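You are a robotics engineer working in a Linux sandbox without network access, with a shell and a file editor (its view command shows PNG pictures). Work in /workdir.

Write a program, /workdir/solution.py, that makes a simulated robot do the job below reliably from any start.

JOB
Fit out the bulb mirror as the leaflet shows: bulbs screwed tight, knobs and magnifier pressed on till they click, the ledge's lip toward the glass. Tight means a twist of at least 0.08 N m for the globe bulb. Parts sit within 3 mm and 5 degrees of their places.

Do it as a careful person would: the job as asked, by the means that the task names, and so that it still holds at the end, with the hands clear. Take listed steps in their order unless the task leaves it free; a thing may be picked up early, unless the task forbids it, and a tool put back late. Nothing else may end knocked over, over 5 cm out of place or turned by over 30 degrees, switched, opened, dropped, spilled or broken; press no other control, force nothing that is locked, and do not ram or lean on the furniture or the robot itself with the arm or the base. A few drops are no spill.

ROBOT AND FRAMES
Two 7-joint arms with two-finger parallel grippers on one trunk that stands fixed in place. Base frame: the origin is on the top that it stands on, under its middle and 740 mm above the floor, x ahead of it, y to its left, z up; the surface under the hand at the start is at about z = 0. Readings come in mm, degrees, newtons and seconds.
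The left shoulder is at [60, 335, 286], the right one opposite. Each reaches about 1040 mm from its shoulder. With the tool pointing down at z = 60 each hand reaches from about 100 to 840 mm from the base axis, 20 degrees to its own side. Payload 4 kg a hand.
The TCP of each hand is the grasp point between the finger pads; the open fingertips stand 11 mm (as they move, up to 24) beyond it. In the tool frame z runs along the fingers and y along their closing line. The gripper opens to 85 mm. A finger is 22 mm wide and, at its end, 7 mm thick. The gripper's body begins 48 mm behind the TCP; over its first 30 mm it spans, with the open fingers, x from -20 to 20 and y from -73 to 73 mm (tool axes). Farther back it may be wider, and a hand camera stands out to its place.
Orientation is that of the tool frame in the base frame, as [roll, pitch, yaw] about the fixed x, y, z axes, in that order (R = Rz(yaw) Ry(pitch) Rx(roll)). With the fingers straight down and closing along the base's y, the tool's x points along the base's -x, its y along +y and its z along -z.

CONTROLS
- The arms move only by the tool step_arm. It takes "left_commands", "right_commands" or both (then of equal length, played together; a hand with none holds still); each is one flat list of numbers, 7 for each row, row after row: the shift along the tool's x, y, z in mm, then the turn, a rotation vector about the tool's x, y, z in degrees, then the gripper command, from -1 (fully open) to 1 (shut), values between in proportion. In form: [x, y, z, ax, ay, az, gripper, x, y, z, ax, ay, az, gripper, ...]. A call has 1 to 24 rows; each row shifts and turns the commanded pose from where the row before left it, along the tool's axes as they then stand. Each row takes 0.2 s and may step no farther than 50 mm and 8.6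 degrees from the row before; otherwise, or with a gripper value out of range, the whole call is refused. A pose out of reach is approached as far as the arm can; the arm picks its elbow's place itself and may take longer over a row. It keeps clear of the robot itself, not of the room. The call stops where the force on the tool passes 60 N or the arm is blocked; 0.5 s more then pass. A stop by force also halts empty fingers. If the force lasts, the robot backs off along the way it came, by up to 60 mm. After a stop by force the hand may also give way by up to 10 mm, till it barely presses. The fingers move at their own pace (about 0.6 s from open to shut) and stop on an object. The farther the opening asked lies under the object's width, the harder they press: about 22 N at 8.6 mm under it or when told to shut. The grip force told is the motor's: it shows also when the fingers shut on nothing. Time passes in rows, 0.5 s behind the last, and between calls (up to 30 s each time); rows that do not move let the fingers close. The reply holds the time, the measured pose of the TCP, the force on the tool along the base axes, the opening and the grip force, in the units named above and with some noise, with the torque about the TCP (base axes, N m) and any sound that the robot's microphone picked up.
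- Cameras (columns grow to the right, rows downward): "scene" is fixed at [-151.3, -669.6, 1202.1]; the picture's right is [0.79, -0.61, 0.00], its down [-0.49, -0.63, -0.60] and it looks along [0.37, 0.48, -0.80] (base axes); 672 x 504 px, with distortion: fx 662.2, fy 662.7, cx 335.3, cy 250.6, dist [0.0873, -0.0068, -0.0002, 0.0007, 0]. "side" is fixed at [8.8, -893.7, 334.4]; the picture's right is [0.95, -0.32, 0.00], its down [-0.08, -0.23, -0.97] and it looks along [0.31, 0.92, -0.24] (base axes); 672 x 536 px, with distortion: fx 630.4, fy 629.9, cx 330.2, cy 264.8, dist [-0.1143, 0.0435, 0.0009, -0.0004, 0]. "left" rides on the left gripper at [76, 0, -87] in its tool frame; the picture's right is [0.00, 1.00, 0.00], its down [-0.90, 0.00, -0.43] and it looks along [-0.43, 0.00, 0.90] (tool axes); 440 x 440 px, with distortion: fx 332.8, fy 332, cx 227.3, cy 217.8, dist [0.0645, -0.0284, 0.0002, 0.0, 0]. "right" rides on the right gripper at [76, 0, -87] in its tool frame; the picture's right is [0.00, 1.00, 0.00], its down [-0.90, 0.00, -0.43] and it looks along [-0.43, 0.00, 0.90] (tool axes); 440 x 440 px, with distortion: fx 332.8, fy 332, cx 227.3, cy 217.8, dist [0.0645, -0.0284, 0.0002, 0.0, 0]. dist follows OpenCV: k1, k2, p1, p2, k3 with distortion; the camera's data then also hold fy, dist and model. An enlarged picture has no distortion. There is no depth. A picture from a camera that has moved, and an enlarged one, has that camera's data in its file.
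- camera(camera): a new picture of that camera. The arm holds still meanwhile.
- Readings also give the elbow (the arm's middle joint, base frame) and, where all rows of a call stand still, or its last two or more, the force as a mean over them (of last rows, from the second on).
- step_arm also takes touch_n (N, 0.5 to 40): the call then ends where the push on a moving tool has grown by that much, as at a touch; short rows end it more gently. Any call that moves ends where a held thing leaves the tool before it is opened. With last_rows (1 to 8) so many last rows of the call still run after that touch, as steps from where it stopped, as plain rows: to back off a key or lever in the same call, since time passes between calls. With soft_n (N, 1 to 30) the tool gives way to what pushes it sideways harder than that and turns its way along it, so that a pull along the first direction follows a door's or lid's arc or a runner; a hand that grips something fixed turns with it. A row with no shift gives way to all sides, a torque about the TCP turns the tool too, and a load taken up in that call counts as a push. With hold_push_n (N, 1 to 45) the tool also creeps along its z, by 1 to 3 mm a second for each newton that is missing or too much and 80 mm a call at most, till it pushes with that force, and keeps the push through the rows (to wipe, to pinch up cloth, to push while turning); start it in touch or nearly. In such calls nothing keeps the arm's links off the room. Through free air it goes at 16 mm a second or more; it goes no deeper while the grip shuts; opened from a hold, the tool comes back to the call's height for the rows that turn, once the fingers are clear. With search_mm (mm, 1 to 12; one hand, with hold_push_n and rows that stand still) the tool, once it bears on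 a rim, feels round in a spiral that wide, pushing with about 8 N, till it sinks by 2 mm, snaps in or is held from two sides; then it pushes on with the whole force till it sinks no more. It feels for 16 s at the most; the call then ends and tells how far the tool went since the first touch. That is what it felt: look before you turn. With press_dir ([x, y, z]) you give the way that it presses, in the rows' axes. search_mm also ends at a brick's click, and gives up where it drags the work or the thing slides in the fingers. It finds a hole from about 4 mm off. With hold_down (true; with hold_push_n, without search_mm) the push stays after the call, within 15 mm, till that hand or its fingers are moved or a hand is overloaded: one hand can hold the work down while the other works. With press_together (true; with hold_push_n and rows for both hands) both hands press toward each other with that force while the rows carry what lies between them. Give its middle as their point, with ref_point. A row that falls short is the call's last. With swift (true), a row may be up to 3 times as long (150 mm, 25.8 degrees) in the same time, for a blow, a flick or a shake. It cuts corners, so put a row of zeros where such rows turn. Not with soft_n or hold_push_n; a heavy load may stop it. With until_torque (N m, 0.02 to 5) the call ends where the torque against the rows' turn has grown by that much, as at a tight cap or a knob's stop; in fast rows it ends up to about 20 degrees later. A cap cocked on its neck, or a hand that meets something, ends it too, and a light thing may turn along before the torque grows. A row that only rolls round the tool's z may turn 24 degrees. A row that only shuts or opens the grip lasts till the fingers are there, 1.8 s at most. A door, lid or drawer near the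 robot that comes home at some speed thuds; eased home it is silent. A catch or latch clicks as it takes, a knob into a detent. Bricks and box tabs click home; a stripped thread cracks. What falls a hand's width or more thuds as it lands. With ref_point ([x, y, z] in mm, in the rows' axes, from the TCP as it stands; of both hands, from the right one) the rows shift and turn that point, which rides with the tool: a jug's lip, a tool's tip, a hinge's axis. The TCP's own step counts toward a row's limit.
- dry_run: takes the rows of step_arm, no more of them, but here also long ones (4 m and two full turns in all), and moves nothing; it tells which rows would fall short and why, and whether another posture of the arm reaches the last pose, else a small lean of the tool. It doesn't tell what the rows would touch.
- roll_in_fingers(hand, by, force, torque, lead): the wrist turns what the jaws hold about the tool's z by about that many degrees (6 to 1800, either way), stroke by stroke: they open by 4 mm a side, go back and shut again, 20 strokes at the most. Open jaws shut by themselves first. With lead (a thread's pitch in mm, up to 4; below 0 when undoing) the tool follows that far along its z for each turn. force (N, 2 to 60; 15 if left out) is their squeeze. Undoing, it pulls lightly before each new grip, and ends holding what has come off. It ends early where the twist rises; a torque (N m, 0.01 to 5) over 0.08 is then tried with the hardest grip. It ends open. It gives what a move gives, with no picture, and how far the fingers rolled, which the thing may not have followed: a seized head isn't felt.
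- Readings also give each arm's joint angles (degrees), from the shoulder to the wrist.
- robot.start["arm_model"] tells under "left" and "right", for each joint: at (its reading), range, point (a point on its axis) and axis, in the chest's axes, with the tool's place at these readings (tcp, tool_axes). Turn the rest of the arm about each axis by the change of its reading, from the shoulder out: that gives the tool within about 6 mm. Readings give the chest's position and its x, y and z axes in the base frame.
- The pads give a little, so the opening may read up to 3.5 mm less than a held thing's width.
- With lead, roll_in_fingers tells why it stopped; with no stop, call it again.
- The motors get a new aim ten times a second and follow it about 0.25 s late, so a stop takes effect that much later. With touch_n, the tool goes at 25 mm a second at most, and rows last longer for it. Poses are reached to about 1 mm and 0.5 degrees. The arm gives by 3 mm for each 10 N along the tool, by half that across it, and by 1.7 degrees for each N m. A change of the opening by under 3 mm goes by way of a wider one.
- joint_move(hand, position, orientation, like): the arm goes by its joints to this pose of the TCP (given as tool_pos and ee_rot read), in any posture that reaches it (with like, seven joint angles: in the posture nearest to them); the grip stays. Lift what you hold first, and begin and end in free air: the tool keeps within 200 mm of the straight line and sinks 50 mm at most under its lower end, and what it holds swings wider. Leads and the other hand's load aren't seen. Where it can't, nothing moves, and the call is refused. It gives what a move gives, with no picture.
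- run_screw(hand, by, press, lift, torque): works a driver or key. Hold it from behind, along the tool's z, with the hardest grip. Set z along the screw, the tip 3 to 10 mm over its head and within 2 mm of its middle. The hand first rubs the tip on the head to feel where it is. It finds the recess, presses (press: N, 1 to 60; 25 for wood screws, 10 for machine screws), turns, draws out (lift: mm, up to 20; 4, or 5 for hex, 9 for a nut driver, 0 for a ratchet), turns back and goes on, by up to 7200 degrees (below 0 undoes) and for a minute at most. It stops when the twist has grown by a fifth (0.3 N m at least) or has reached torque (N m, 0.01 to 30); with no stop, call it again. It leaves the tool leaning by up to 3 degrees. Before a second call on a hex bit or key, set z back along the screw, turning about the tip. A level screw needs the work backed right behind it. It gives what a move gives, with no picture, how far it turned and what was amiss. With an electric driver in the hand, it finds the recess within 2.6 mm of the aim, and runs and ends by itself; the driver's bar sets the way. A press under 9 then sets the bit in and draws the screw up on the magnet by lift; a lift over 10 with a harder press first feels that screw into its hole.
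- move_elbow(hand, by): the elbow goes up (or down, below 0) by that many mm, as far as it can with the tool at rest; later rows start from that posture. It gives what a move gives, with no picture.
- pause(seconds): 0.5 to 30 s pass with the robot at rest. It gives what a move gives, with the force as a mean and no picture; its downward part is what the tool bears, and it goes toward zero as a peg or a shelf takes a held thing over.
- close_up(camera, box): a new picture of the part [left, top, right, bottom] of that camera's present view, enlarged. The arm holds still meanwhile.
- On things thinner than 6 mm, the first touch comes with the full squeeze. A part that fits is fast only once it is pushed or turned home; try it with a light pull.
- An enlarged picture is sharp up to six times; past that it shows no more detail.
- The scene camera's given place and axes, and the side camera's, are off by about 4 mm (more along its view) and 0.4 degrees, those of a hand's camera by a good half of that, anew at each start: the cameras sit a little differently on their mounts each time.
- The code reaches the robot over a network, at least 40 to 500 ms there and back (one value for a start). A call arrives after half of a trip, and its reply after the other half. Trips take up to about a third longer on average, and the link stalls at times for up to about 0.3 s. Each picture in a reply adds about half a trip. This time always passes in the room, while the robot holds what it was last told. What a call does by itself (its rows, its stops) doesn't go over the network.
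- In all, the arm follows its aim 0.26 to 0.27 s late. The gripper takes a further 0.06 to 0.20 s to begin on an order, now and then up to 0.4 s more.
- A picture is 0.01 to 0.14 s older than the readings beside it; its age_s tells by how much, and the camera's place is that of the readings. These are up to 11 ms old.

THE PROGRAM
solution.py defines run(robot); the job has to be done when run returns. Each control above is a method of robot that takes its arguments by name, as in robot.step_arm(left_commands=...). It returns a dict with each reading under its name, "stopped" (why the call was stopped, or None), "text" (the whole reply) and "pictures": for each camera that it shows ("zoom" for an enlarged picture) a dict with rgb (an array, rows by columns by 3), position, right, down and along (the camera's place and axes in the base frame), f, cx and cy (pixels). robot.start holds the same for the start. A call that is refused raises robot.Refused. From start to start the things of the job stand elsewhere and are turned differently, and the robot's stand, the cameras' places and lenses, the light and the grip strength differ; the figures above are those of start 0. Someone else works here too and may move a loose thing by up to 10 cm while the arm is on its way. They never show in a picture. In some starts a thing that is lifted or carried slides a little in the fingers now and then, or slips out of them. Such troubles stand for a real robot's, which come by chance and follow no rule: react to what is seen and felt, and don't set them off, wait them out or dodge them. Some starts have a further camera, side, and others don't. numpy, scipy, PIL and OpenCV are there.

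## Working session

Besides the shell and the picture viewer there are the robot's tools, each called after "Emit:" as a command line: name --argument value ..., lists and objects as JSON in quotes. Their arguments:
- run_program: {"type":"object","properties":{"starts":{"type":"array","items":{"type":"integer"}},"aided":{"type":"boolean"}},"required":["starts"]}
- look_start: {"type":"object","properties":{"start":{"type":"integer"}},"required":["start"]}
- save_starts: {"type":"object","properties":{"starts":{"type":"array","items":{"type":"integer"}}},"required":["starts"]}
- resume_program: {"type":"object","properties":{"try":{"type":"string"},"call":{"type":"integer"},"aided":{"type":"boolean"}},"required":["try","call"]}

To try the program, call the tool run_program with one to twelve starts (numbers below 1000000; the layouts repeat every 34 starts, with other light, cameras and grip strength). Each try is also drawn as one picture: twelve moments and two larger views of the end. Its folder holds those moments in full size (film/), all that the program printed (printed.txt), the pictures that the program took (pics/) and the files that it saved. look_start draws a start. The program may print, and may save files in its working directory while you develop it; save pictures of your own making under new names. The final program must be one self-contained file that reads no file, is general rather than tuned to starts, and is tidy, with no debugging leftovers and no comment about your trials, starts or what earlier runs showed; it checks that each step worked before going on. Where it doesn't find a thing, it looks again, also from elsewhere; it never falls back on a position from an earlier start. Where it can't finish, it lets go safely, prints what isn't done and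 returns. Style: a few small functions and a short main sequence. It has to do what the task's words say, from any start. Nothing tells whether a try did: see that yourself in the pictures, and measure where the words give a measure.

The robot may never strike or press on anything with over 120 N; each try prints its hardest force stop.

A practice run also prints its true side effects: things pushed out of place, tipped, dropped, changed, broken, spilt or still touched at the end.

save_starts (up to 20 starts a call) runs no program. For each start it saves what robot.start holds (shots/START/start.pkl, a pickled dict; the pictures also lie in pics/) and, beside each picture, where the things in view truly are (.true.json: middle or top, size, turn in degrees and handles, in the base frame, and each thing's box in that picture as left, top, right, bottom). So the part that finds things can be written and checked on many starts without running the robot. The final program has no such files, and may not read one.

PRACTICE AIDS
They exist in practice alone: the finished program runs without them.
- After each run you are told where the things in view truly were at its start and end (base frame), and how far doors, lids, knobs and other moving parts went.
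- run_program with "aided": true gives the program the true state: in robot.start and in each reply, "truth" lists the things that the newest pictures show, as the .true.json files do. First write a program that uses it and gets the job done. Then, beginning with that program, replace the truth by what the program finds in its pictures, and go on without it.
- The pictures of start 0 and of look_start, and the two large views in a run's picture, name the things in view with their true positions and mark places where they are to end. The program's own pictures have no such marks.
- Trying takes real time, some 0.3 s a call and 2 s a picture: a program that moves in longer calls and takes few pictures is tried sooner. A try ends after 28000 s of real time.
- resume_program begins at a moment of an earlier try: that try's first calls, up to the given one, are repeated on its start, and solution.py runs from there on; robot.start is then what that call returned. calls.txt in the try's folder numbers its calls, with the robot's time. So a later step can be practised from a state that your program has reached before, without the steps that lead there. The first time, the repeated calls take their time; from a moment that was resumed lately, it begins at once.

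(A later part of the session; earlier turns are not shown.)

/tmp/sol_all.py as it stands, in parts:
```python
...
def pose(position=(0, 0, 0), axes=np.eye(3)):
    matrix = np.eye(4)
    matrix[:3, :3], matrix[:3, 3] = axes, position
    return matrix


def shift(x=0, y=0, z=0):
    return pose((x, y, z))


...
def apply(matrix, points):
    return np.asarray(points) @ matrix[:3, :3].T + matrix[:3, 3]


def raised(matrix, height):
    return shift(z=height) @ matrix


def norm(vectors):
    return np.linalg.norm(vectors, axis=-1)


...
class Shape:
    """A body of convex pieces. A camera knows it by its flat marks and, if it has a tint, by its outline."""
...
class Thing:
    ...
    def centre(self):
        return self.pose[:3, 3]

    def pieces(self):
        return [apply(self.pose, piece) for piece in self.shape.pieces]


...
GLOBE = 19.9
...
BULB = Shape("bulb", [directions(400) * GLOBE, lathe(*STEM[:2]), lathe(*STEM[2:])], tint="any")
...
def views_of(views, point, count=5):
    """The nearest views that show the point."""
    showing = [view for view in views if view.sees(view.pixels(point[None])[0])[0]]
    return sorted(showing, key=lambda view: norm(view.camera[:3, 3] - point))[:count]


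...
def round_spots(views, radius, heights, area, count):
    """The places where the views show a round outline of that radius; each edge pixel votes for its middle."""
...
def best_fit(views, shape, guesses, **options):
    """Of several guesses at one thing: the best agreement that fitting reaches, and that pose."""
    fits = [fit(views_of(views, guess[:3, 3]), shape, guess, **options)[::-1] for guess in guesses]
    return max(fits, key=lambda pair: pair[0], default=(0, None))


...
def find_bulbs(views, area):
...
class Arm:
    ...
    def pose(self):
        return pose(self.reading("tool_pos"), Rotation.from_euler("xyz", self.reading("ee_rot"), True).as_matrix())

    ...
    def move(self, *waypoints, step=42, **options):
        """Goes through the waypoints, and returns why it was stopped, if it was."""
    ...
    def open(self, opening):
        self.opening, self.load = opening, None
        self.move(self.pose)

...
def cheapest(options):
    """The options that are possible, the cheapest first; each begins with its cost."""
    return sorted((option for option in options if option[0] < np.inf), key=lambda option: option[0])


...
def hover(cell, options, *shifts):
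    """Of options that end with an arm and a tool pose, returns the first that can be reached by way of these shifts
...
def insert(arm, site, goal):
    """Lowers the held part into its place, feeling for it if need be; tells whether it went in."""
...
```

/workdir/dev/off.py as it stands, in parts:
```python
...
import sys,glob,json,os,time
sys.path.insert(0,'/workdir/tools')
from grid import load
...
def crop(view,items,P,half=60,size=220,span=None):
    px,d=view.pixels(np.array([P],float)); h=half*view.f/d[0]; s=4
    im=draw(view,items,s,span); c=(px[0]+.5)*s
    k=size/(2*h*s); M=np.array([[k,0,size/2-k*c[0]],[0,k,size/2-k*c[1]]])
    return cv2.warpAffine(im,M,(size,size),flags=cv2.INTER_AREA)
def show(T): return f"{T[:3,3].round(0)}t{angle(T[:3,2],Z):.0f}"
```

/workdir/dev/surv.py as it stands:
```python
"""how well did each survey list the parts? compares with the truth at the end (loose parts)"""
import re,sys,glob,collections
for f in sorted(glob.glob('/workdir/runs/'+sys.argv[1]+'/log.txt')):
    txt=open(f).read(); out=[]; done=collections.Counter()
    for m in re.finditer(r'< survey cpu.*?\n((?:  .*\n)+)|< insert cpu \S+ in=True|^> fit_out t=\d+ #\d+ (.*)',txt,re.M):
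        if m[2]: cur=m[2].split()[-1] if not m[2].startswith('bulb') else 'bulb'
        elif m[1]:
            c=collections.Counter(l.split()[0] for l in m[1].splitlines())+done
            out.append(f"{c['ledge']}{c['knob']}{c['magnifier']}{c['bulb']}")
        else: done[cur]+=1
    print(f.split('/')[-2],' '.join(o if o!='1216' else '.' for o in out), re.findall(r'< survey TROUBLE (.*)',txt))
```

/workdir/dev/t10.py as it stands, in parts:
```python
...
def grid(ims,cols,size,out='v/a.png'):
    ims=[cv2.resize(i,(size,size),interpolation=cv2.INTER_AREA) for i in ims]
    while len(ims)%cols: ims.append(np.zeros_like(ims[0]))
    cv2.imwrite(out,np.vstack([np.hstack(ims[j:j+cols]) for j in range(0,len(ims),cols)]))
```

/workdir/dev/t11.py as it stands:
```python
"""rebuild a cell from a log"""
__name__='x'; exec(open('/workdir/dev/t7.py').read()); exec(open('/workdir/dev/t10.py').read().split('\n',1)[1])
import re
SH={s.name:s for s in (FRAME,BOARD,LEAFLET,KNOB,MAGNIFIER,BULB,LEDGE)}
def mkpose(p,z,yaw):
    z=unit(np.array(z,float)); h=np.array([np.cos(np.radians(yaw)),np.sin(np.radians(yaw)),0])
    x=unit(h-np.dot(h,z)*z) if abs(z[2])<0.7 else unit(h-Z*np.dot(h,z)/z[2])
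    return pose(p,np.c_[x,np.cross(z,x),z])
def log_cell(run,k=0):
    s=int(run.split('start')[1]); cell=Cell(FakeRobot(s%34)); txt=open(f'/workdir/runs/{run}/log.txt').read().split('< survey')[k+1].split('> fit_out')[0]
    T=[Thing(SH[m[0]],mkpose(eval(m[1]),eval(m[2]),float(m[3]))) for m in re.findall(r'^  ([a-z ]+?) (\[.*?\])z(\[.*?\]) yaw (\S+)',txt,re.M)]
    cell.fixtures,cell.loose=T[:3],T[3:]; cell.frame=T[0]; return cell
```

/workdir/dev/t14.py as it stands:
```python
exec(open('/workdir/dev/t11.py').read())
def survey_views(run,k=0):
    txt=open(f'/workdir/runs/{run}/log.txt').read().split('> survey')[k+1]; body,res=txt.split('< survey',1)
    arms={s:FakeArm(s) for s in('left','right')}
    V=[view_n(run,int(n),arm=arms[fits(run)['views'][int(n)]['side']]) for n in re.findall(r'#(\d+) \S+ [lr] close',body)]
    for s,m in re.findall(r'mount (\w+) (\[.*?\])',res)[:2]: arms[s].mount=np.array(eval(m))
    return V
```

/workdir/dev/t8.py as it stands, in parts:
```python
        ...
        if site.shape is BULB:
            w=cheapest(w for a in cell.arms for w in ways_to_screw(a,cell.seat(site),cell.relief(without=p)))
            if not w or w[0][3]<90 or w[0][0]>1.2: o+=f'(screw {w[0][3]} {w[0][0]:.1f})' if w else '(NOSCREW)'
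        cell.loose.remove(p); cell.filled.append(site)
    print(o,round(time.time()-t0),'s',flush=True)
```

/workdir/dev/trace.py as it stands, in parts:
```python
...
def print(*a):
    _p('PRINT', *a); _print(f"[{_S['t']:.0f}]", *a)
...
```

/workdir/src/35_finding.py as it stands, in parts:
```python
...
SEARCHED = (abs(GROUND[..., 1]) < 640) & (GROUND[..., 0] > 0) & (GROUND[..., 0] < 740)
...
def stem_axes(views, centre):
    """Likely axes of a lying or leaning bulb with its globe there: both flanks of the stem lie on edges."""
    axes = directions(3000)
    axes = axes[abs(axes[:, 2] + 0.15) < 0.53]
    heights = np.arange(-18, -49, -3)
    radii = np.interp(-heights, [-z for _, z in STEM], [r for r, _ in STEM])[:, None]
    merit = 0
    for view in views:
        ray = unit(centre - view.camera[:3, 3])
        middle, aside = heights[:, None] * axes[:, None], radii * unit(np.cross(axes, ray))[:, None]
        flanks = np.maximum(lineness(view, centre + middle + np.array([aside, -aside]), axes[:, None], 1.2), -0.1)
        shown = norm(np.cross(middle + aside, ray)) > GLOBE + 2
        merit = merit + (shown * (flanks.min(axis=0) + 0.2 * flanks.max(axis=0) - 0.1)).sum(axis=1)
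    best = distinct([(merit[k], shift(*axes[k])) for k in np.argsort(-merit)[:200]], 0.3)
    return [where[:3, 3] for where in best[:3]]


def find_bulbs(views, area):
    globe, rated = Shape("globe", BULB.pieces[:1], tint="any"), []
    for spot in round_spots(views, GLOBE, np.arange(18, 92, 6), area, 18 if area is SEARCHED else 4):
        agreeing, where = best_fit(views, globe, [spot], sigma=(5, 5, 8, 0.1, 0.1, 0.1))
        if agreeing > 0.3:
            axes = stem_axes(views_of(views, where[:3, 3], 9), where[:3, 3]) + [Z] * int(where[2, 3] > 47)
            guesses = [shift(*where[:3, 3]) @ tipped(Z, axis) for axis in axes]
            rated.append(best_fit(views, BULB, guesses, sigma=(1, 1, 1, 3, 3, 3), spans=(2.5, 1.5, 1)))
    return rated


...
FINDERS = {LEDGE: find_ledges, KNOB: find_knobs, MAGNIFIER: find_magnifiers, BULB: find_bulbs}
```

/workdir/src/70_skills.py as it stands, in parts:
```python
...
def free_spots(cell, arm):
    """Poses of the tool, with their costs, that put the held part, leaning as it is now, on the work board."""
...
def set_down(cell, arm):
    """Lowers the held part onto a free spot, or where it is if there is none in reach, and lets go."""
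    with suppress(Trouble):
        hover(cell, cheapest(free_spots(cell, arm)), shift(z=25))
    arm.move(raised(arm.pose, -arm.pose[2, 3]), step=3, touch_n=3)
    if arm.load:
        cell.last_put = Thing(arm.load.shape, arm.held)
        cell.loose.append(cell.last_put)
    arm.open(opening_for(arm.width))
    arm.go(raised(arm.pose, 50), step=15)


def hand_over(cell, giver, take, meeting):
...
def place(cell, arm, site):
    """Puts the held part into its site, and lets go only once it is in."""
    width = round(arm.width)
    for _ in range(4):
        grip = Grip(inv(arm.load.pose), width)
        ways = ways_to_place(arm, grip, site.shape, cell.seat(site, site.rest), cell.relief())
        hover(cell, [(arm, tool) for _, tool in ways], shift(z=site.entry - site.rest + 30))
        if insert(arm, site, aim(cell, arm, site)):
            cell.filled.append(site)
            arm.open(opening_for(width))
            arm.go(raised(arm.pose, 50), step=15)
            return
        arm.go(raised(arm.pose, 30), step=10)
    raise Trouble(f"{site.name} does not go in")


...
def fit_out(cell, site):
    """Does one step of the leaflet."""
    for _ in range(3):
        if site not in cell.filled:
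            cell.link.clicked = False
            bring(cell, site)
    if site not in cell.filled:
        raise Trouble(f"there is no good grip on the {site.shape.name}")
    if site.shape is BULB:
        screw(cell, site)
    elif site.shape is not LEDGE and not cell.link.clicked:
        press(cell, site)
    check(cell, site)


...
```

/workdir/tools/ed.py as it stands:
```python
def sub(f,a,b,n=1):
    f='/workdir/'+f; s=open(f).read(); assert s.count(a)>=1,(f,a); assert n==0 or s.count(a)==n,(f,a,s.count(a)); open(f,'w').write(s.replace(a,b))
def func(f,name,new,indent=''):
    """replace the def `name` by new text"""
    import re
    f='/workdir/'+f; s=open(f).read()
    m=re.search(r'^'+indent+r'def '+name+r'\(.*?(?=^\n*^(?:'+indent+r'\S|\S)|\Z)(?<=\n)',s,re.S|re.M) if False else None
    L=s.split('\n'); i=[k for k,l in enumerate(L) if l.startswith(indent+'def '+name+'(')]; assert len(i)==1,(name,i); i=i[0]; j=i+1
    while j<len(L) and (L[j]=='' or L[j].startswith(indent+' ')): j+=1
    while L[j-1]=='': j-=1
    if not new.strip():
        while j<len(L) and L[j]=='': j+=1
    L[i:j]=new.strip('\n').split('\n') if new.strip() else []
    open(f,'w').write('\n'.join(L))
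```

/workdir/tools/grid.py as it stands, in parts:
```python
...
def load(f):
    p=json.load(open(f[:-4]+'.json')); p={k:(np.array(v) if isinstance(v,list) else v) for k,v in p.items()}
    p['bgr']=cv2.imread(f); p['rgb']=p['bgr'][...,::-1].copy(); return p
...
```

```bash
cd /workdir && python3 - <<'EOF'
import sys; sys.path.insert(0,'/workdir/tools')
from ed import *
sub('src/35_finding.py','axes = axes[abs(axes[:, 2] + 0.15) < 0.53]','axes = axes[(abs(axes[:, 2]) < 0.72) & (centre[2] - 48 * axes[:, 2] > 2)]')
EOF
cat > dev/t18.py <<'EOF'
"""true and false finds in first surveys"""
exec(open('/workdir/dev/t14.py').read())
for run in sys.argv[1:]:
    V=survey_views(run,0); s=int(run.split('start')[1]); t=time.time(); out=[]
    T={sh:[np.array(t['centre']) for t in tr(s,sh.name)] for sh in FINDERS}
    for sh,f in FINDERS.items():
        mid={'bulb':(0,0,-16),'ledge':(0,4.5,0)}.get(sh.name,(0,0,0)); F=f(V,SEARCHED)
        good=[max([ag for ag,W in F if norm(apply(W,mid)-c)<12],default=0) for c in T[sh]]
        bad=sorted([(round(ag,2),min(((norm(W[:2,3]-c[:2]),o.name[0]) for o in T for c in T[o]))) for ag,W in F if all(norm(apply(W,mid)-c)>=12 for c in T[sh]) and ag>0.38],reverse=True)
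        out.append(f"{sh.name[0]} {np.round(sorted(good)[:2],2)} bad "+' '.join(f"{a}{n if d<25 else '-'}" for a,(d,n) in bad[:4]))
    print(run,' | '.join(out),round(time.time()-t),'s',flush=True)
EOF
(python3 dev/t18.py 016_start69 016_start71 016_start74 016_start76 016_start78 016_start81 014_start0 014_start5 > /tmp/a.txt &  python3 dev/t18.py 016_start82 016_start88 016_start89 016_start92 016_start94 016_start97 014_start27 014_start11 > /tmp/b.txt; wait); cat /tmp/a.txt /tmp/b.txt
```

```text
016_start69 l [0.57] bad  | k [0.75 0.81] bad  | m [0.79] bad 0.41999998688697815- 0.38999998569488525- 0.38999998569488525- | b [0.58 0.71] bad  66 s
016_start71 l [0.75] bad  | k [0.67 0.73] bad  | m [0.75] bad  | b [0.63 0.73] bad 0.4699999988079071m 67 s
016_start74 l [0.7] bad  | k [0.59 0.8 ] bad  | m [0.79] bad  | b [0.62 0.66] bad 0.4399999976158142m 56 s
016_start76 l [0.8] bad  | k [0.77 0.83] bad  | m [0.8] bad  | b [0.66 0.69] bad 0.49000000953674316m 56 s
016_start78 l [0.82] bad  | k [0.77 0.85] bad  | m [0.76] bad 0.4099999964237213b | b [0.6  0.71] bad 0.4000000059604645m 0.38999998569488525k 58 s
016_start81 l [0.81] bad  | k [0.66 0.83] bad  | m [0.8] bad 0.4699999988079071b 0.41999998688697815m | b [0.58 0.58] bad 0.46000000834465027m 61 s
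014_start0 l [0.8] bad  | k [0.68 0.77] bad  | m [0.78] bad  | b [0.82 0.85] bad 0.49000000953674316m 53 s
014_start5 l [0.84] bad  | k [0.78 0.78] bad  | m [0.78] bad 0.38999998569488525- | b [0.  0.7] bad 0.49000000953674316m 0.4000000059604645k 0.38999998569488525- 57 s
016_start82 l [0.87] bad  | k [0.88 0.9 ] bad  | m [0.75] bad  | b [0.69 0.73] bad 0.4000000059604645k 0.4000000059604645m 63 s
016_start88 l [0.77] bad  | k [0.61 0.61] bad  | m [0.64] bad  | b [0.7  0.75] bad 0.4000000059604645m 57 s
016_start89 l [0.84] bad  | k [0.54 0.75] bad  | m [0.79] bad  | b [0.68 0.69] bad  61 s
016_start92 l [0.79] bad  | k [0.79 0.85] bad  | m [0.75] bad  | b [0.  0.5] bad 0.7300000190734863b 55 s
016_start94 l [0.66] bad 0.38999998569488525l | k [0.73 0.73] bad  | m [0.75] bad  | b [0.68 0.77] bad 0.44999998807907104m 60 s
016_start97 l [0.66] bad  | k [0.75 0.76] bad  | m [0.79] bad 0.4099999964237213b 0.4099999964237213b 0.38999998569488525b | b [0.52 0.61] bad 0.5899999737739563m 63 s
014_start27 l [0.83] bad  | k [0.69 0.77] bad  | m [0.78] bad 0.4000000059604645b | b [0.   0.67] bad 0.6700000166893005b 0.5299999713897705m 55 s
014_start11 l [0.92] bad  | k [0.82 0.87] bad 0.4099999964237213k 0.4000000059604645k | m [0.81] bad  | b [0.69 0.78] bad 0.44999998807907104m 0.3799999952316284- 0.3799999952316284k 53 s
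```

```bash
cd /workdir && cat > dev/t15.py <<'EOF'
exec(open('/workdir/dev/t14.py').read())
ims=[]
for run in sys.argv[1:]:
    V=survey_views(run,0); F=find_bulbs(V,SEARCHED)
    for t in tr(int(run[9:]),'bulb'):
        if not t['tilt']: continue
        c=np.array(t['centre']); near=[(ag,T) for ag,T in F if norm(T[:2,3]-c[:2])<30]
        print(run,c,t['tilt'],[(round(float(ag),2),show(T),T[:3,2].round(2)) for ag,T in near],len(views_of(V,c,20)))
        W=views_of(V,c,6); ims+=[crop(v,[(BULB,T) for _,T in near],c,70) for v in W]+[np.zeros((220,220,3),np.uint8)]*(6-len(W))
grid(ims,6,220)
EOF
python3 dev/t15.py 014_start5 016_start92 014_start27
```

```text
014_start5 [144. 235.  25.] 112 [] 6
016_start92 [150.  78.  16.] 73 [(0.55, '[138.  78.  27.]t61', array([-0.87, -0.06,  0.48]))] 5
014_start27 [113.  84.  16.] 73 [(0.67, '[107.  99.  18.]t132', array([-0.43,  0.6 , -0.67]))] 4
```

View /workdir/v/a.png

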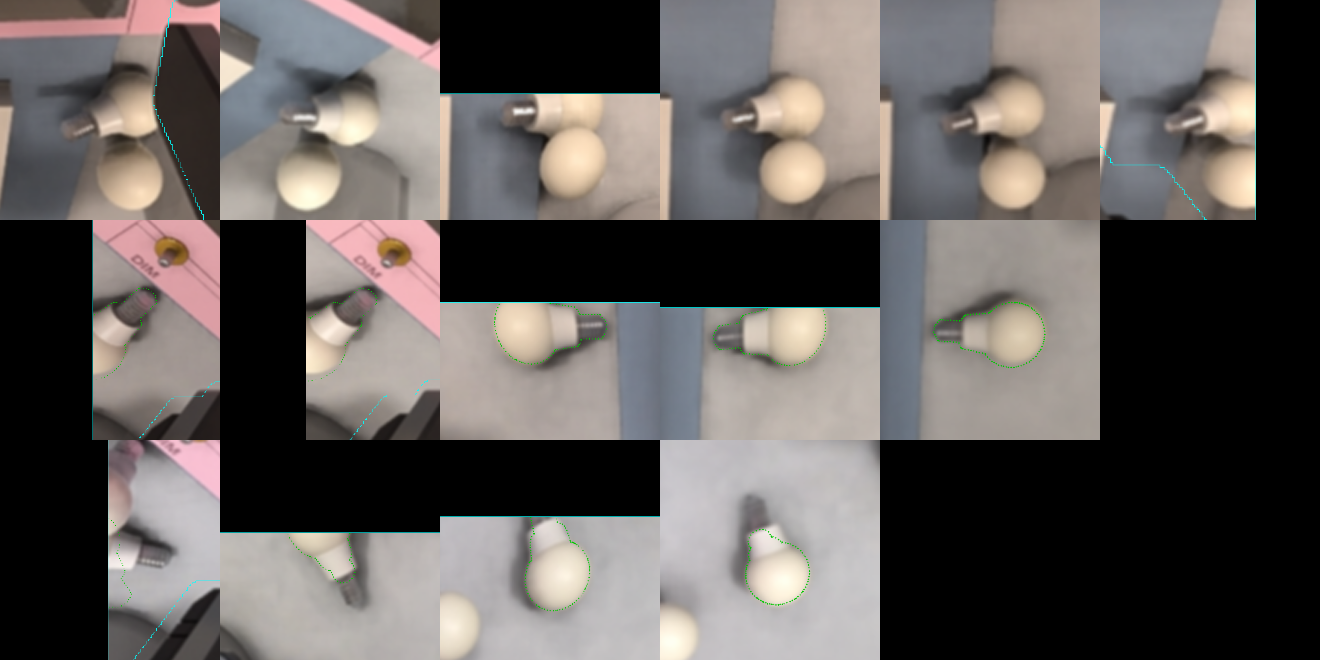

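```bash
cd /workdir && cat > /tmp/q.py <<'EOF'
exec(open('/workdir/dev/t14.py').read())
V=survey_views('014_start5',0); print(len(V))
globe=Shape("globe", BULB.pieces[:1], tint="any")
for k,spot in enumerate(round_spots(V, GLOBE, np.arange(18, 92, 6), SEARCHED, 30)):
    ag,W=best_fit(V, globe, [spot], sigma=(5, 5, 8, 0.1, 0.1, 0.1)); print(k,spot[:3,3],round(ag,2),W[:3,3].round())
EOF
python3 /tmp/q.py; python3 dev/surv.py '014*'
```

```text
18
0 [440. 344.  60.] 0.87 [440. 345.  58.]
1 [476. 256.  66.] 0.75 [479. 256.  58.]
2 [252. 396.  60.] 0.84 [251. 398.  58.]
3 [ 336. -184.   36.] 0.52 [ 338. -184.   31.]
4 [132. 264.  54.] 0.79 [132. 267.  52.]
5 [328. 428.  60.] 0.78 [327. 430.  58.]
6 [ 352. -180.   90.] 0.26 [ 353. -179.   92.]
7 [ 324. -180.   84.] 0.26 [ 323. -179.   87.]
8 [376. 112.  54.] 0.28 [375. 109.  59.]
9 [384. -48.  54.] 0.44 [382. -47.  55.]
10 [132. -56.  54.] 0.33 [132. -57.  55.]
11 [ 556. -344.   18.] 0.47 [ 559. -348.   10.]
12 [380.  32.  30.] 0.35 [380.  34.  31.]
13 [128.  24.  30.] 0.42 [128.  22.  28.]
14 [ 352. -160.   78.] 0.22 [ 352. -160.   79.]
15 [452. 348.  36.] 0.45 [444. 346.  50.]
16 [ 320. -156.   90.] 0.24 [ 323. -158.   81.]
17 [128. 100.  54.] 0.32 [125. 102.  51.]
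18 [ 292. -280.   18.] 0.39 [ 291. -282.    9.]
19 [128. 236.  18.] 0.58 [129. 235.  20.]
20 [252. 408.  18.] 0.33 [252. 409.  19.]
21 [136. -76.  18.] 0.22 [136. -75.  19.]
22 [440. 360.  30.] 0.29 [439. 357.  31.]
23 [480. 284.  18.] 0.23 [480. 285.  17.]
24 [336. 440.  24.] 0.3 [336. 440.  25.]
25 [460. 368.  18.] 0.24 [464. 369.  13.]
26 [ 204. -112.   42.] 0.24 [ 204. -110.   40.]
27 [504. 268.  18.] 0.22 [501. 267.  23.]
28 [336. 460.  18.] 0.25 [337. 459.  18.]
29 [124. 292.  18.] 0.27 [125. 294.  16.]
014_start0 . . []
014_start11 . []
014_start27 . 1215 . []
014_start29 . . 1215 . . []
014_start3 . . . . . []
014_start31 0216 . []
014_start5 1215 . . []
014_start8 0216 0216 . . . []
```

```bash
cd /workdir && python3 - <<'EOF'
import sys; sys.path.insert(0,'/workdir/tools')
from ed import *
sub('src/35_finding.py','18 if area is SEARCHED else 4','30 if area is SEARCHED else 4')
sub('src/70_skills.py','''    with suppress(Trouble):
        hover(cell, cheapest(free_spots(cell, arm)), shift(z=25))
    arm.move(raised(arm.pose, -arm.pose[2, 3]), step=3, touch_n=3)
    if arm.load:
        cell.last_put = Thing(arm.load.shape, arm.held)
        cell.loose.append(cell.last_put)
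''','''    try:
        hover(cell, cheapest(free_spots(cell, arm)), shift(z=25))
    except Trouble:
        if not arm.load:
            raise
    arm.move(raised(arm.pose, -arm.pose[2, 3]), step=3, touch_n=3)
    cell.last_put = Thing(arm.load.shape, arm.held)
    cell.loose.append(cell.last_put)
''')
EOF
printf '\n\n# ======== dev: few attempts\nATTEMPTS = 6\n' > dev/cap.py
sed -i 's/^        if site.shape is BULB:$/        cell.filled.append(site)\n        if site.shape is BULB:/; s/cell.relief(without=p)))$/cell.relief(without=site)))/; s/cell.loose.remove(p); cell.filled.append(site)/cell.loose.remove(p)/' dev/t8.py
sed -i 's/^        cell.filled.append(site)$/        cell.filled.append(site); cell.loose.remove(p)/; /^        cell.loose.remove(p)$/d' dev/t8.py; tail -8 dev/t8.py
(python3 dev/t8.py 14 0 > /tmp/a.txt & python3 dev/t8.py 9 1 > /tmp/b.txt; wait); cat /tmp/a.txt /tmp/b.txt
./build.sh dev/trace.py dev/cap.py
```

```text
        else:
            co,pk,tk,m=W[0]; o+=f" {site.shape.name[0]}{pk.arm.side[0].upper()}{co:.1f}/{lean_of(p.pose@pk.grip.pose):.0f}"+(f'>H{lean_of(m@pk.grip.pose):.0f}' if m is not None else '' if tk else '>MOVE')
        if len(looks)<20 or looks[0][0]>1.5: o+=f'(look{len(looks)} {looks[0][0]:.1f})'
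        cell.filled.append(site); cell.loose.remove(p)
        if site.shape is BULB:
            w=cheapest(w for a in cell.arms for w in ways_to_screw(a,cell.seat(site),cell.relief(without=site)))
            if not w or w[0][3]<90 or w[0][0]>1.2: o+=f'(screw {w[0][3]} {w[0][0]:.1f})' if w else '(NOSCREW)'
    print(o,round(time.time()-t0),'s',flush=True)
14: lR9.8/20>MOVE kR1.0/0 kR0.7/0 mL1.2/0 bR0.7/0 bR1.7/0 bR2.7/10 bL0.8/0(screw 20 3.4) bL0.4/0(screw 90 1.3) bL0.3/0(screw 90 1.3) 40 s
0: lR5.3/0>H45 kR2.7/20 kR0.8/0 mR2.1/10 bL0.6/0 bL1.7/10 bL0.3/0 bL0.4/0 bL0.7/0 bL0.1/0 41 s
9: lL5.3/0>H45 kR2.5/10 kR0.7/0 mR0.2/0 bR0.8/0(screw 60 1.2) bR2.1/10(screw 90 1.3) bL0.3/0 bL0.3/0 bL0.6/0 bR4.4/17>H48 52 s
1: lR7.9/0>H48 kL6.2/20 kL1.0/0 mR0.1/0 bR4.0/20 bL4.8/30(screw 90 1.4) bL0.3/0 bL0.3/0 bL4.7/41 bR7.3/11 91 s
1395 solution.py
```

Emit:
run_program --starts '[102,103,107,110,111,115,116,131]' --aided true

```text
start 102: the program ran to its end; ended at 2220 s after 864 calls; force stops 0; side effects: none; picture: runs/017_start102/film.png
truly, at the start (base frame, mm): bulb mirror frame middle [260.0, -94.0, 28.0], turned -12.0 degrees; phone ledge middle [402.0, -296.0, 9.0], turned 71.0 degrees; globe bulb middle [349.0, 361.0, 41.0], turned -129.0 degrees; globe bulb middle [364.0, 140.0, 41.0], turned 34.0 degrees; globe bulb middle [239.0, 125.0, 41.0], turned -134.0 degrees; globe bulb middle [478.0, 380.0, 41.0], turned -36.0 degrees; globe bulb middle [280.0, 347.0, 41.0], turned -169.0 degrees; globe bulb middle [495.0, 198.0, 41.0], turned -168.0 degrees; dimmer knob middle [344.0, -294.0, 16.0], turned -110.0 degrees; dimmer knob middle [349.0, -433.0, 16.0], turned -90.0 degrees; round magnifier middle [263.0, -359.0, 15.0], turned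 -34.0 degrees; bulb holder middle [351.0, 260.0, 17.0], turned -90.0 degrees; bulb mirror leaflet middle [643.0, -45.0, 133.0], turned -90.0 degrees; blue work board middle [350.0, -30.0, 8.0], turned -90.0 degrees; dressing table light button middle [738.0, -480.0, 363.0], slid to -0.0 (shut 0.0, open 3.0); ceiling light button middle [738.0, -540.0, 363.0], slid to -0.0 (shut 0.0, open 3.0)
truly, at the end (base frame, mm): bulb mirror frame middle [261.0, -94.0, 28.0], turned -12.0 degrees; phone ledge middle [240.0, -191.0, 46.0], turned -12.0 degrees; globe bulb middle [140.0, -58.0, 57.0], turned 117.0 degrees; globe bulb middle [124.0, -137.0, 57.0], turned -82.0 degrees; globe bulb middle [368.0, -188.0, 60.0], turned 110.0 degrees; globe bulb middle [385.0, -110.0, 60.0], turned 134.0 degrees; globe bulb middle [157.0, 20.0, 57.0], turned 150.0 degrees; globe bulb middle [401.0, -31.0, 60.0], turned -106.0 degrees; dimmer knob middle [312.0, -211.0, 52.0], turned -44.0 degrees; dimmer knob middle [166.0, -180.0, 50.0], turned -87.0 degrees; round magnifier middle [329.0, -37.0, 51.0], turned -47.0 degrees; bulb holder middle [351.0, 260.0, 17.0], turned -90.0 degrees
truly, parts that move: dressing table light button slides from 0 (shut) to 3 (open) mm: -0 at the start, -0 to -0 on the way, -0 at the end; ceiling light button slides from 0 (shut) to 3 (open) mm: -0 at the start, -0 to -0 on the way, -0 at the end
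[1527] Looking again, as the left hand missed the bulb.
[2220] The mirror is fitted out.

start 103: the program ran to its end; ended at 2839 s after 984 calls; force stops 0; side effects: none; picture: runs/017_start103/film.png
truly, at the start (base frame, mm): bulb mirror frame middle [308.0, 55.0, 29.0], turned -90.0 degrees; phone ledge middle [272.0, -139.0, 13.0], turned -5.0 degrees; globe bulb middle [265.0, 247.0, 31.0], turned 171.0 degrees; globe bulb middle [134.0, 265.0, 35.0], turned -28.0 degrees; globe bulb middle [154.0, 370.0, 41.0], turned -150.0 degrees; globe bulb middle [132.0, 25.0, 19.0], turned 113.0 degrees; globe bulb middle [334.0, 446.0, 41.0], turned -148.0 degrees; globe bulb middle [454.0, 432.0, 41.0], turned -23.0 degrees; dimmer knob middle [196.0, -156.0, 16.0], turned -72.0 degrees; dimmer knob middle [150.0, -342.0, 16.0], turned 12.0 degrees; round magnifier middle [404.0, -305.0, 15.0], turned -78.0 degrees; bulb holder middle [313.0, 345.0, 17.0], turned -90.0 degrees; bulb mirror leaflet middle [593.0, 55.0, 133.0], turned -90.0 degrees; blue work board middle [313.0, 55.0, 8.0], turned -90.0 degrees
truly, at the end (base frame, mm): bulb mirror frame middle [308.0, 55.0, 29.0], turned -90.0 degrees; phone ledge middle [209.0, 55.0, 47.0], turned -90.0 degrees; globe bulb middle [238.0, -69.0, 59.0], turned -151.0 degrees; globe bulb middle [398.0, 180.0, 59.0], turned -57.0 degrees; globe bulb middle [238.0, 181.0, 59.0], turned -180.0 degrees; globe bulb middle [398.0, -70.0, 59.0], turned 16.0 degrees; globe bulb middle [318.0, -70.0, 59.0], turned -166.0 degrees; globe bulb middle [318.0, 180.0, 59.0], turned -66.0 degrees; dimmer knob middle [204.0, -19.0, 52.0], turned -47.0 degrees; dimmer knob middle [204.0, 131.0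, 52.0], turned -121.0 degrees; round magnifier middle [378.0, 0.0, 51.0], turned -154.0 degrees; bulb holder middle [312.0, 348.0, 17.0], turned -90.0 degrees; ceiling light button middle [688.0, -440.0, 363.0], slid to -0.0 (shut 0.0, open 3.0); dressing table light button middle [688.0, -380.0, 363.0], slid to -0.0 (shut 0.0, open 3.0)
truly, parts that move: ceiling light button slides from 0 (shut) to 3 (open) mm: -0 at the start, -0 to -0 on the way, -0 at the end; dressing table light button slides from 0 (shut) to 3 (open) mm: -0 at the start, -0 to -0 on the way, -0 at the end
[758] Looking again, as the left hand missed the bulb.
[2334] Looking again, as no bulb is to be seen that a hand can take.
[2839] The mirror is fitted out.

start 107: the program ran to its end; ended at 3005 s after 1038 calls; force stops 0; side effects: none; picture: runs/017_start107/film.png
truly, at the start (base frame, mm): bulb mirror frame middle [255.0, 17.0, 28.0], turned 2.0 degrees; phone ledge middle [140.0, -211.0, 12.0], turned -122.0 degrees; globe bulb middle [251.0, 397.0, 41.0], turned -116.0 degrees; globe bulb middle [132.0, 266.0, 35.0], turned -58.0 degrees; globe bulb middle [327.0, 429.0, 41.0], turned -162.0 degrees; globe bulb middle [144.0, 235.0, 25.0], turned 75.0 degrees; globe bulb middle [440.0, 344.0, 41.0], turned -138.0 degrees; globe bulb middle [479.0, 255.0, 41.0], turned 93.0 degrees; dimmer knob middle [294.0, -277.0, 16.0], turned 78.0 degrees; dimmer knob middle [556.0, -346.0, 10.0], turned 159.0 degrees; round magnifier middle [337.0, -189.0, 15.0], turned 63.0 degrees; bulb holder middle [313.0, 295.0, 17.0], turned -90.0 degrees; bulb mirror leaflet middle [593.0, 5.0, 133.0], turned -90.0 degrees; blue work board middle [313.0, 5.0, 8.0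], turned -90.0 degrees
truly, at the end (base frame, mm): bulb mirror frame middle [253.0, 17.0, 28.0], turned 2.0 degrees; phone ledge middle [257.0, -82.0, 46.0], turned 2.0 degrees; globe bulb middle [131.0, -58.0, 57.0], turned -141.0 degrees; globe bulb middle [381.0, -48.0, 59.0], turned -24.0 degrees; globe bulb middle [124.0, 102.0, 57.0], turned 52.0 degrees; globe bulb middle [374.0, 112.0, 59.0], turned 58.0 degrees; globe bulb middle [127.0, 22.0, 57.0], turned -89.0 degrees; globe bulb middle [377.0, 32.0, 59.0], turned -38.0 degrees; dimmer knob middle [182.0, -90.0, 50.0], turned 112.0 degrees; dimmer knob middle [332.0, -84.0, 52.0], turned -176.0 degrees; round magnifier middle [305.0, 89.0, 50.0], turned 98.0 degrees; bulb holder middle [313.0, 295.0, 17.0], turned -90.0 degrees; ceiling light button middle [688.0, -490.0, 363.0], slid to -0.0 (shut 0.0, open 3.0); dressing table light button middle [688.0, -430.0, 363.0], slid to -0.0 (shut 0.0, open 3.0)
truly, parts that move: ceiling light button slides from 0 (shut) to 3 (open) mm: -0 at the start, -0 to -0 on the way, -0 at the end; dressing table light button slides from 0 (shut) to 3 (open) mm: -0 at the start, -0 to -0 on the way, -0 at the end
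[272] Looking again, as the ledge is no longer where it was.
[553] Looking again, as the left hand missed the ledge.
[3005] The mirror is fitted out.

start 110: the program ran to its end; ended at 2381 s after 909 calls; force stops 0; side effects: none; picture: runs/017_start110/film.png
truly, at the start (base frame, mm): bulb mirror frame middle [317.0, -89.0, 29.0], turned -172.0 degrees; phone ledge middle [276.0, -395.0, 13.0], turned 58.0 degrees; globe bulb middle [369.0, 302.0, 41.0], turned -98.0 degrees; globe bulb middle [314.0, 114.0, 41.0], turned -103.0 degrees; globe bulb middle [218.0, 209.0, 41.0], turned -160.0 degrees; globe bulb middle [251.0, 323.0, 41.0], turned -44.0 degrees; globe bulb middle [543.0, 155.0, 35.0], turned -36.0 degrees; globe bulb middle [81.0, 18.0, 16.0], turned -50.0 degrees; dimmer knob middle [214.0, -343.0, 16.0], turned -55.0 degrees; dimmer knob middle [421.0, -431.0, 16.0], turned 55.0 degrees; round magnifier middle [413.0, -341.0, 15.0], turned -91.0 degrees; bulb holder middle [363.0, 195.0, 17.0], turned -90.0 degrees; bulb mirror leaflet middle [643.0, -95.0, 133.0], turned -90.0 degrees; blue work board middle [363.0, -95.0, 8.0], turned -90.0 degrees
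truly, at the end (base frame, mm): bulb mirror frame middle [316.0, -88.0, 29.0], turned -172.0 degrees; phone ledge middle [303.0, 10.0, 47.0], turned -172.0 degrees; globe bulb middle [442.0, -81.0, 60.0], turned 151.0 degrees; globe bulb middle [183.0, -36.0, 59.0], turned 116.0 degrees; globe bulb middle [452.0, -160.0, 60.0], turned -151.0 degrees; globe bulb middle [431.0, -2.0, 60.0], turned -63.0 degrees; globe bulb middle [194.0, -115.0, 59.0], turned -88.0 degrees; globe bulb middle [205.0, -194.0, 59.0], turned 18.0 degrees; dimmer knob middle [228.0, 5.0, 52.0], turned 139.0 degrees; dimmer knob middle [377.0, 25.0, 52.0], turned 10.0 degrees; round magnifier middle [271.0, -165.0, 51.0], turned 95.0 degrees; bulb holder middle [363.0, 195.0, 17.0], turned -90.0 degrees
truly, parts that move: dressing table light button slides from 0 (shut) to 3 (open) mm: -0 at the start, -0 to -0 on the way, -0 at the end; ceiling light button slides from 0 (shut) to 3 (open) mm: -0 at the start, -0 to -0 on the way, -0 at the end
[1912] Looking again, as no hand can get there.
[2381] The mirror is fitted out.

start 111: the program ran to its end; ended at 2481 s after 795 calls; force stops 0; side effects: none; picture: runs/017_start111/film.png
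truly, at the start (base frame, mm): bulb mirror frame middle [249.0, -66.0, 28.0], turned -16.0 degrees; phone ledge middle [315.0, -309.0, 13.0], turned -131.0 degrees; globe bulb middle [228.0, 280.0, 41.0], turned 46.0 degrees; globe bulb middle [505.0, 256.0, 41.0], turned -128.0 degrees; globe bulb middle [201.0, 200.0, 41.0], turned -140.0 degrees; globe bulb middle [212.0, 137.0, 22.0], turned 136.0 degrees; globe bulb middle [480.0, 156.0, 41.0], turned 102.0 degrees; globe bulb middle [369.0, 343.0, 41.0], turned -45.0 degrees; dimmer knob middle [492.0, -262.0, 16.0], turned -85.0 degrees; dimmer knob middle [592.0, -368.0, 10.0], turned -172.0 degrees; round magnifier middle [368.0, -403.0, 15.0], turned -132.0 degrees; bulb holder middle [363.0, 245.0, 17.0], turned -90.0 degrees; dressing table light button middle [738.0, -480.0, 363.0], slid to -0.0 (shut 0.0, open 3.0); bulb mirror leaflet middle [643.0, -45.0, 133.0], turned -90.0 degrees; blue work board middle [363.0, -45.0, 8.0], turned -90.0 degrees; ceiling light button middle [738.0, -540.0, 363.0], slid to -0.0 (shut 0.0, open 3.0)
truly, at the end (base frame, mm): bulb mirror frame middle [247.0, -66.0, 28.0], turned -16.0 degrees; phone ledge middle [220.0, -162.0, 45.0], turned -16.0 degrees; globe bulb middle [107.0, -100.0, 56.0], turned 136.0 degrees; globe bulb middle [150.0, 54.0, 57.0], turned 56.0 degrees; globe bulb middle [348.0, -167.0, 60.0], turned 71.0 degrees; globe bulb middle [391.0, -12.0, 60.0], turned 168.0 degrees; globe bulb middle [370.0, -89.0, 60.0], turned 179.0 degrees; globe bulb middle [129.0, -23.0, 57.0], turned -29.0 degrees; dimmer knob middle [146.0, -146.0, 50.0], turned 19.0 degrees; dimmer knob middle [291.0, -186.0, 51.0], turned -137.0 degrees; round magnifier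 middle [318.0, -13.0, 51.0], turned 46.0 degrees; bulb holder middle [363.0, 245.0, 17.0], turned -90.0 degrees
truly, parts that move: dressing table light button slides from 0 (shut) to 3 (open) mm: -0 at the start, -0 to -0 on the way, -0 at the end; ceiling light button slides from 0 (shut) to 3 (open) mm: -0 at the start, -0 to -0 on the way, -0 at the end
[2481] The mirror is fitted out.

start 115: the program ran to its end; ended at 3578 s after 1244 calls; force stops 0; side effects: none; picture: runs/017_start115/film.png
truly, at the start (base frame, mm): bulb mirror frame middle [358.0, 5.0, 29.0], turned -90.0 degrees; phone ledge middle [413.0, -211.0, 13.0], turned -54.0 degrees; globe bulb middle [425.0, 203.0, 41.0], turned 78.0 degrees; globe bulb middle [434.0, 423.0, 41.0], turned -77.0 degrees; globe bulb middle [533.0, 271.0, 29.0], turned -153.0 degrees; globe bulb middle [264.0, 427.0, 41.0], turned 25.0 degrees; globe bulb middle [540.0, 229.0, 19.0], turned -43.0 degrees; globe bulb middle [178.0, 271.0, 35.0], turned 163.0 degrees; dimmer knob middle [385.0, -365.0, 16.0], turned 139.0 degrees; dimmer knob middle [197.0, -152.0, 16.0], turned 170.0 degrees; round magnifier middle [541.0, -343.0, 14.0], turned -130.0 degrees; bulb mirror leaflet middle [643.0, 5.0, 133.0], turned -90.0 degrees; bulb holder middle [363.0, 295.0, 17.0], turned -90.0 degrees; blue work board middle [363.0, 5.0, 8.0], turned -90.0 degrees; dressing table light button middle [738.0, -430.0, 363.0], slid to -0.0 (shut 0.0, open 3.0); ceiling light button middle [738.0, -490.0, 363.0], slid to -0.0 (shut 0.0, open 3.0)
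truly, at the end (base frame, mm): bulb mirror frame middle [358.0, 5.0, 29.0], turned -90.0 degrees; phone ledge middle [258.0, 5.0, 47.0], turned -90.0 degrees; globe bulb middle [368.0, -120.0, 59.0], turned 155.0 degrees; globe bulb middle [368.0, 130.0, 59.0], turned -121.0 degrees; globe bulb middle [288.0, -120.0, 59.0], turned -15.0 degrees; globe bulb middle [288.0, 130.0, 59.0], turned -20.0 degrees; globe bulb middle [541.0, 229.0, 19.0], turned -43.0 degrees; globe bulb middle [448.0, 130.0, 59.0], turned -150.0 degrees; dimmer knob middle [254.0, 80.0, 52.0], turned -88.0 degrees; dimmer knob middle [254.0, -70.0, 52.0], turned 120.0 degrees; round magnifier middle [428.0, -50.0, 51.0], turned -130.0 degrees; bulb holder middle [363.0, 295.0, 17.0], turned -90.0 degrees
truly, parts that move: dressing table light button slides from 0 (shut) to 3 (open) mm: -0 at the start, -0 to -0 on the way, -0 at the end; ceiling light button slides from 0 (shut) to 3 (open) mm: -0 at the start, -0 to -0 on the way, -0 at the end
[2189] Looking again, as no bulb is to be seen that a hand can take.
[2456] Looking again, as no bulb is to be seen that a hand can take.
[2766] Looking again, as the right hand did not arrive: stopped in row 8 (right hand): the force on the tool changed by as much as was asked; the commanded pose now lies on the row's line, as far along as the tool got.
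[3018] Looking again, as no bulb is to be seen that a hand can take.
[3288] Looking again, as no bulb is to be seen that a hand can take.
[3549] Looking again, as no bulb is to be seen that a hand can take.
[3578] Not done: bulb 6.

start 116: the program ran to its end; ended at 2985 s after 1134 calls; force stops 0; side effects: none; picture: runs/017_start116/film.png
truly, at the start (base frame, mm): bulb mirror frame middle [236.0, -9.0, 28.0], turned 174.0 degrees; phone ledge middle [215.0, -349.0, 13.0], turned 55.0 degrees; globe bulb middle [458.0, 196.0, 41.0], turned 150.0 degrees; globe bulb middle [192.0, 281.0, 41.0], turned -106.0 degrees; globe bulb middle [321.0, 357.0, 41.0], turned 138.0 degrees; globe bulb middle [198.0, 352.0, 41.0], turned 78.0 degrees; globe bulb middle [473.0, 282.0, 41.0], turned -172.0 degrees; globe bulb middle [185.0, 200.0, 41.0], turned 86.0 degrees; dimmer knob middle [452.0, -399.0, 16.0], turned -71.0 degrees; dimmer knob middle [333.0, -406.0, 16.0], turned 156.0 degrees; round magnifier middle [137.0, -212.0, 12.0], turned 20.0 degrees; bulb holder middle [337.0, 252.0, 17.0], turned -91.0 degrees; bulb mirror leaflet middle [636.0, -38.0, 133.0], turned -93.0 degrees; blue work board middle [331.0, -38.0, 8.0], turned -91.0 degrees; dressing table light button middle [738.0, -480.0, 363.0], slid to -0.0 (shut 0.0, open 3.0)
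truly, at the end (base frame, mm): bulb mirror frame middle [235.0, -10.0, 28.0], turned 174.0 degrees; phone ledge middle [245.0, 89.0, 46.0], turned 174.0 degrees; globe bulb middle [109.0, -8.0, 57.0], turned -124.0 degrees; globe bulb middle [101.0, -88.0, 57.0], turned 75.0 degrees; globe bulb middle [366.0, 47.0, 60.0], turned 23.0 degrees; globe bulb middle [350.0, -112.0, 59.0], turned 58.0 degrees; globe bulb middle [358.0, -33.0, 60.0], turned -85.0 degrees; globe bulb middle [117.0, 72.0, 57.0], turned 119.0 degrees; dimmer knob middle [320.0, 86.0, 52.0], turned -19.0 degrees; dimmer knob middle [170.0, 101.0, 50.0], turned -16.0 degrees; round magnifier middle [173.0, -75.0, 49.0], turned -1.0 degrees; bulb holder middle [337.0, 252.0, 17.0], turned -91.0 degrees
truly, parts that move: dressing table light button slides from 0 (shut) to 3 (open) mm: -0 at the start, -0 to -0 on the way, -0 at the end; ceiling light button slides from 0 (shut) to 3 (open) mm: -0 at the start, -0 to -0 on the way, -0 at the end
[322] Looking again, as the ledge slipped from the left hand.
[1758] Looking again, as the bulb is no longer where it was.
[2985] The mirror is fitted out.

start 131: the program ran to its end; ended at 3049 s after 1134 calls; force stops 0; side effects: none; picture: runs/017_start131/film.png
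truly, at the start (base frame, mm): bulb mirror frame middle [316.0, -52.0, 29.0], turned 161.0 degrees; phone ledge middle [187.0, -286.0, 12.0], turned 23.0 degrees; globe bulb middle [177.0, 171.0, 35.0], turned -113.0 degrees; globe bulb middle [225.0, 192.0, 22.0], turned 121.0 degrees; globe bulb middle [141.0, 251.0, 16.0], turned -15.0 degrees; globe bulb middle [501.0, 190.0, 41.0], turned 51.0 degrees; globe bulb middle [309.0, 343.0, 41.0], turned -37.0 degrees; globe bulb middle [569.0, 306.0, 15.0], turned -139.0 degrees; dimmer knob middle [360.0, -441.0, 16.0], turned 87.0 degrees; dimmer knob middle [295.0, -440.0, 16.0], turned -104.0 degrees; round magnifier middle [509.0, -405.0, 15.0], turned 12.0 degrees; bulb holder middle [363.0, 245.0, 17.0], turned -90.0 degrees; bulb mirror leaflet middle [650.0, -45.0, 133.0], turned -90.0 degrees; blue work board middle [363.0, -45.0, 8.0], turned -90.0 degrees; dressing table light button middle [738.0, -480.0, 363.0], slid to -0.0 (shut 0.0, open 3.0); ceiling light button middle [738.0, -540.0, 363.0], slid to -0.0 (shut 0.0, open 3.0)
truly, at the end (base frame, mm): bulb mirror frame middle [314.0, -53.0, 29.0], turned 161.0 degrees; phone ledge middle [347.0, 41.0, 47.0], turned 161.0 degrees; globe bulb middle [403.0, -179.0, 59.0], turned -73.0 degrees; globe bulb middle [193.0, -21.0, 59.0], turned -28.0 degrees; globe bulb middle [167.0, -96.0, 59.0], turned -54.0 degrees; globe bulb middle [456.0, -28.0, 59.0], turned 48.0 degrees; globe bulb middle [429.0, -103.0, 59.0], turned 19.0 degrees; globe bulb middle [220.0, 55.0, 59.0], turned 143.0 degrees; dimmer knob middle [278.0, 70.0, 52.0], turned 25.0 degrees; dimmer knob middle [420.0, 21.0, 52.0], turned -121.0 degrees; round magnifier middle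 [239.0, -100.0, 51.0], turned 158.0 degrees; bulb holder middle [363.0, 245.0, 17.0], turned -90.0 degrees
truly, parts that move: dressing table light button slides from 0 (shut) to 3 (open) mm: -0 at the start, -0 to -0 on the way, -0 at the end; ceiling light button slides from 0 (shut) to 3 (open) mm: -0 at the start, -0 to -0 on the way, -0 at the end
[301] Looking again, as the left hand missed the ledge.
[539] Looking again, as the ledge slipped from the left hand.
[892] Looking again, as the knob slipped from the right hand.
[3049] The mirror is fitted out.
```

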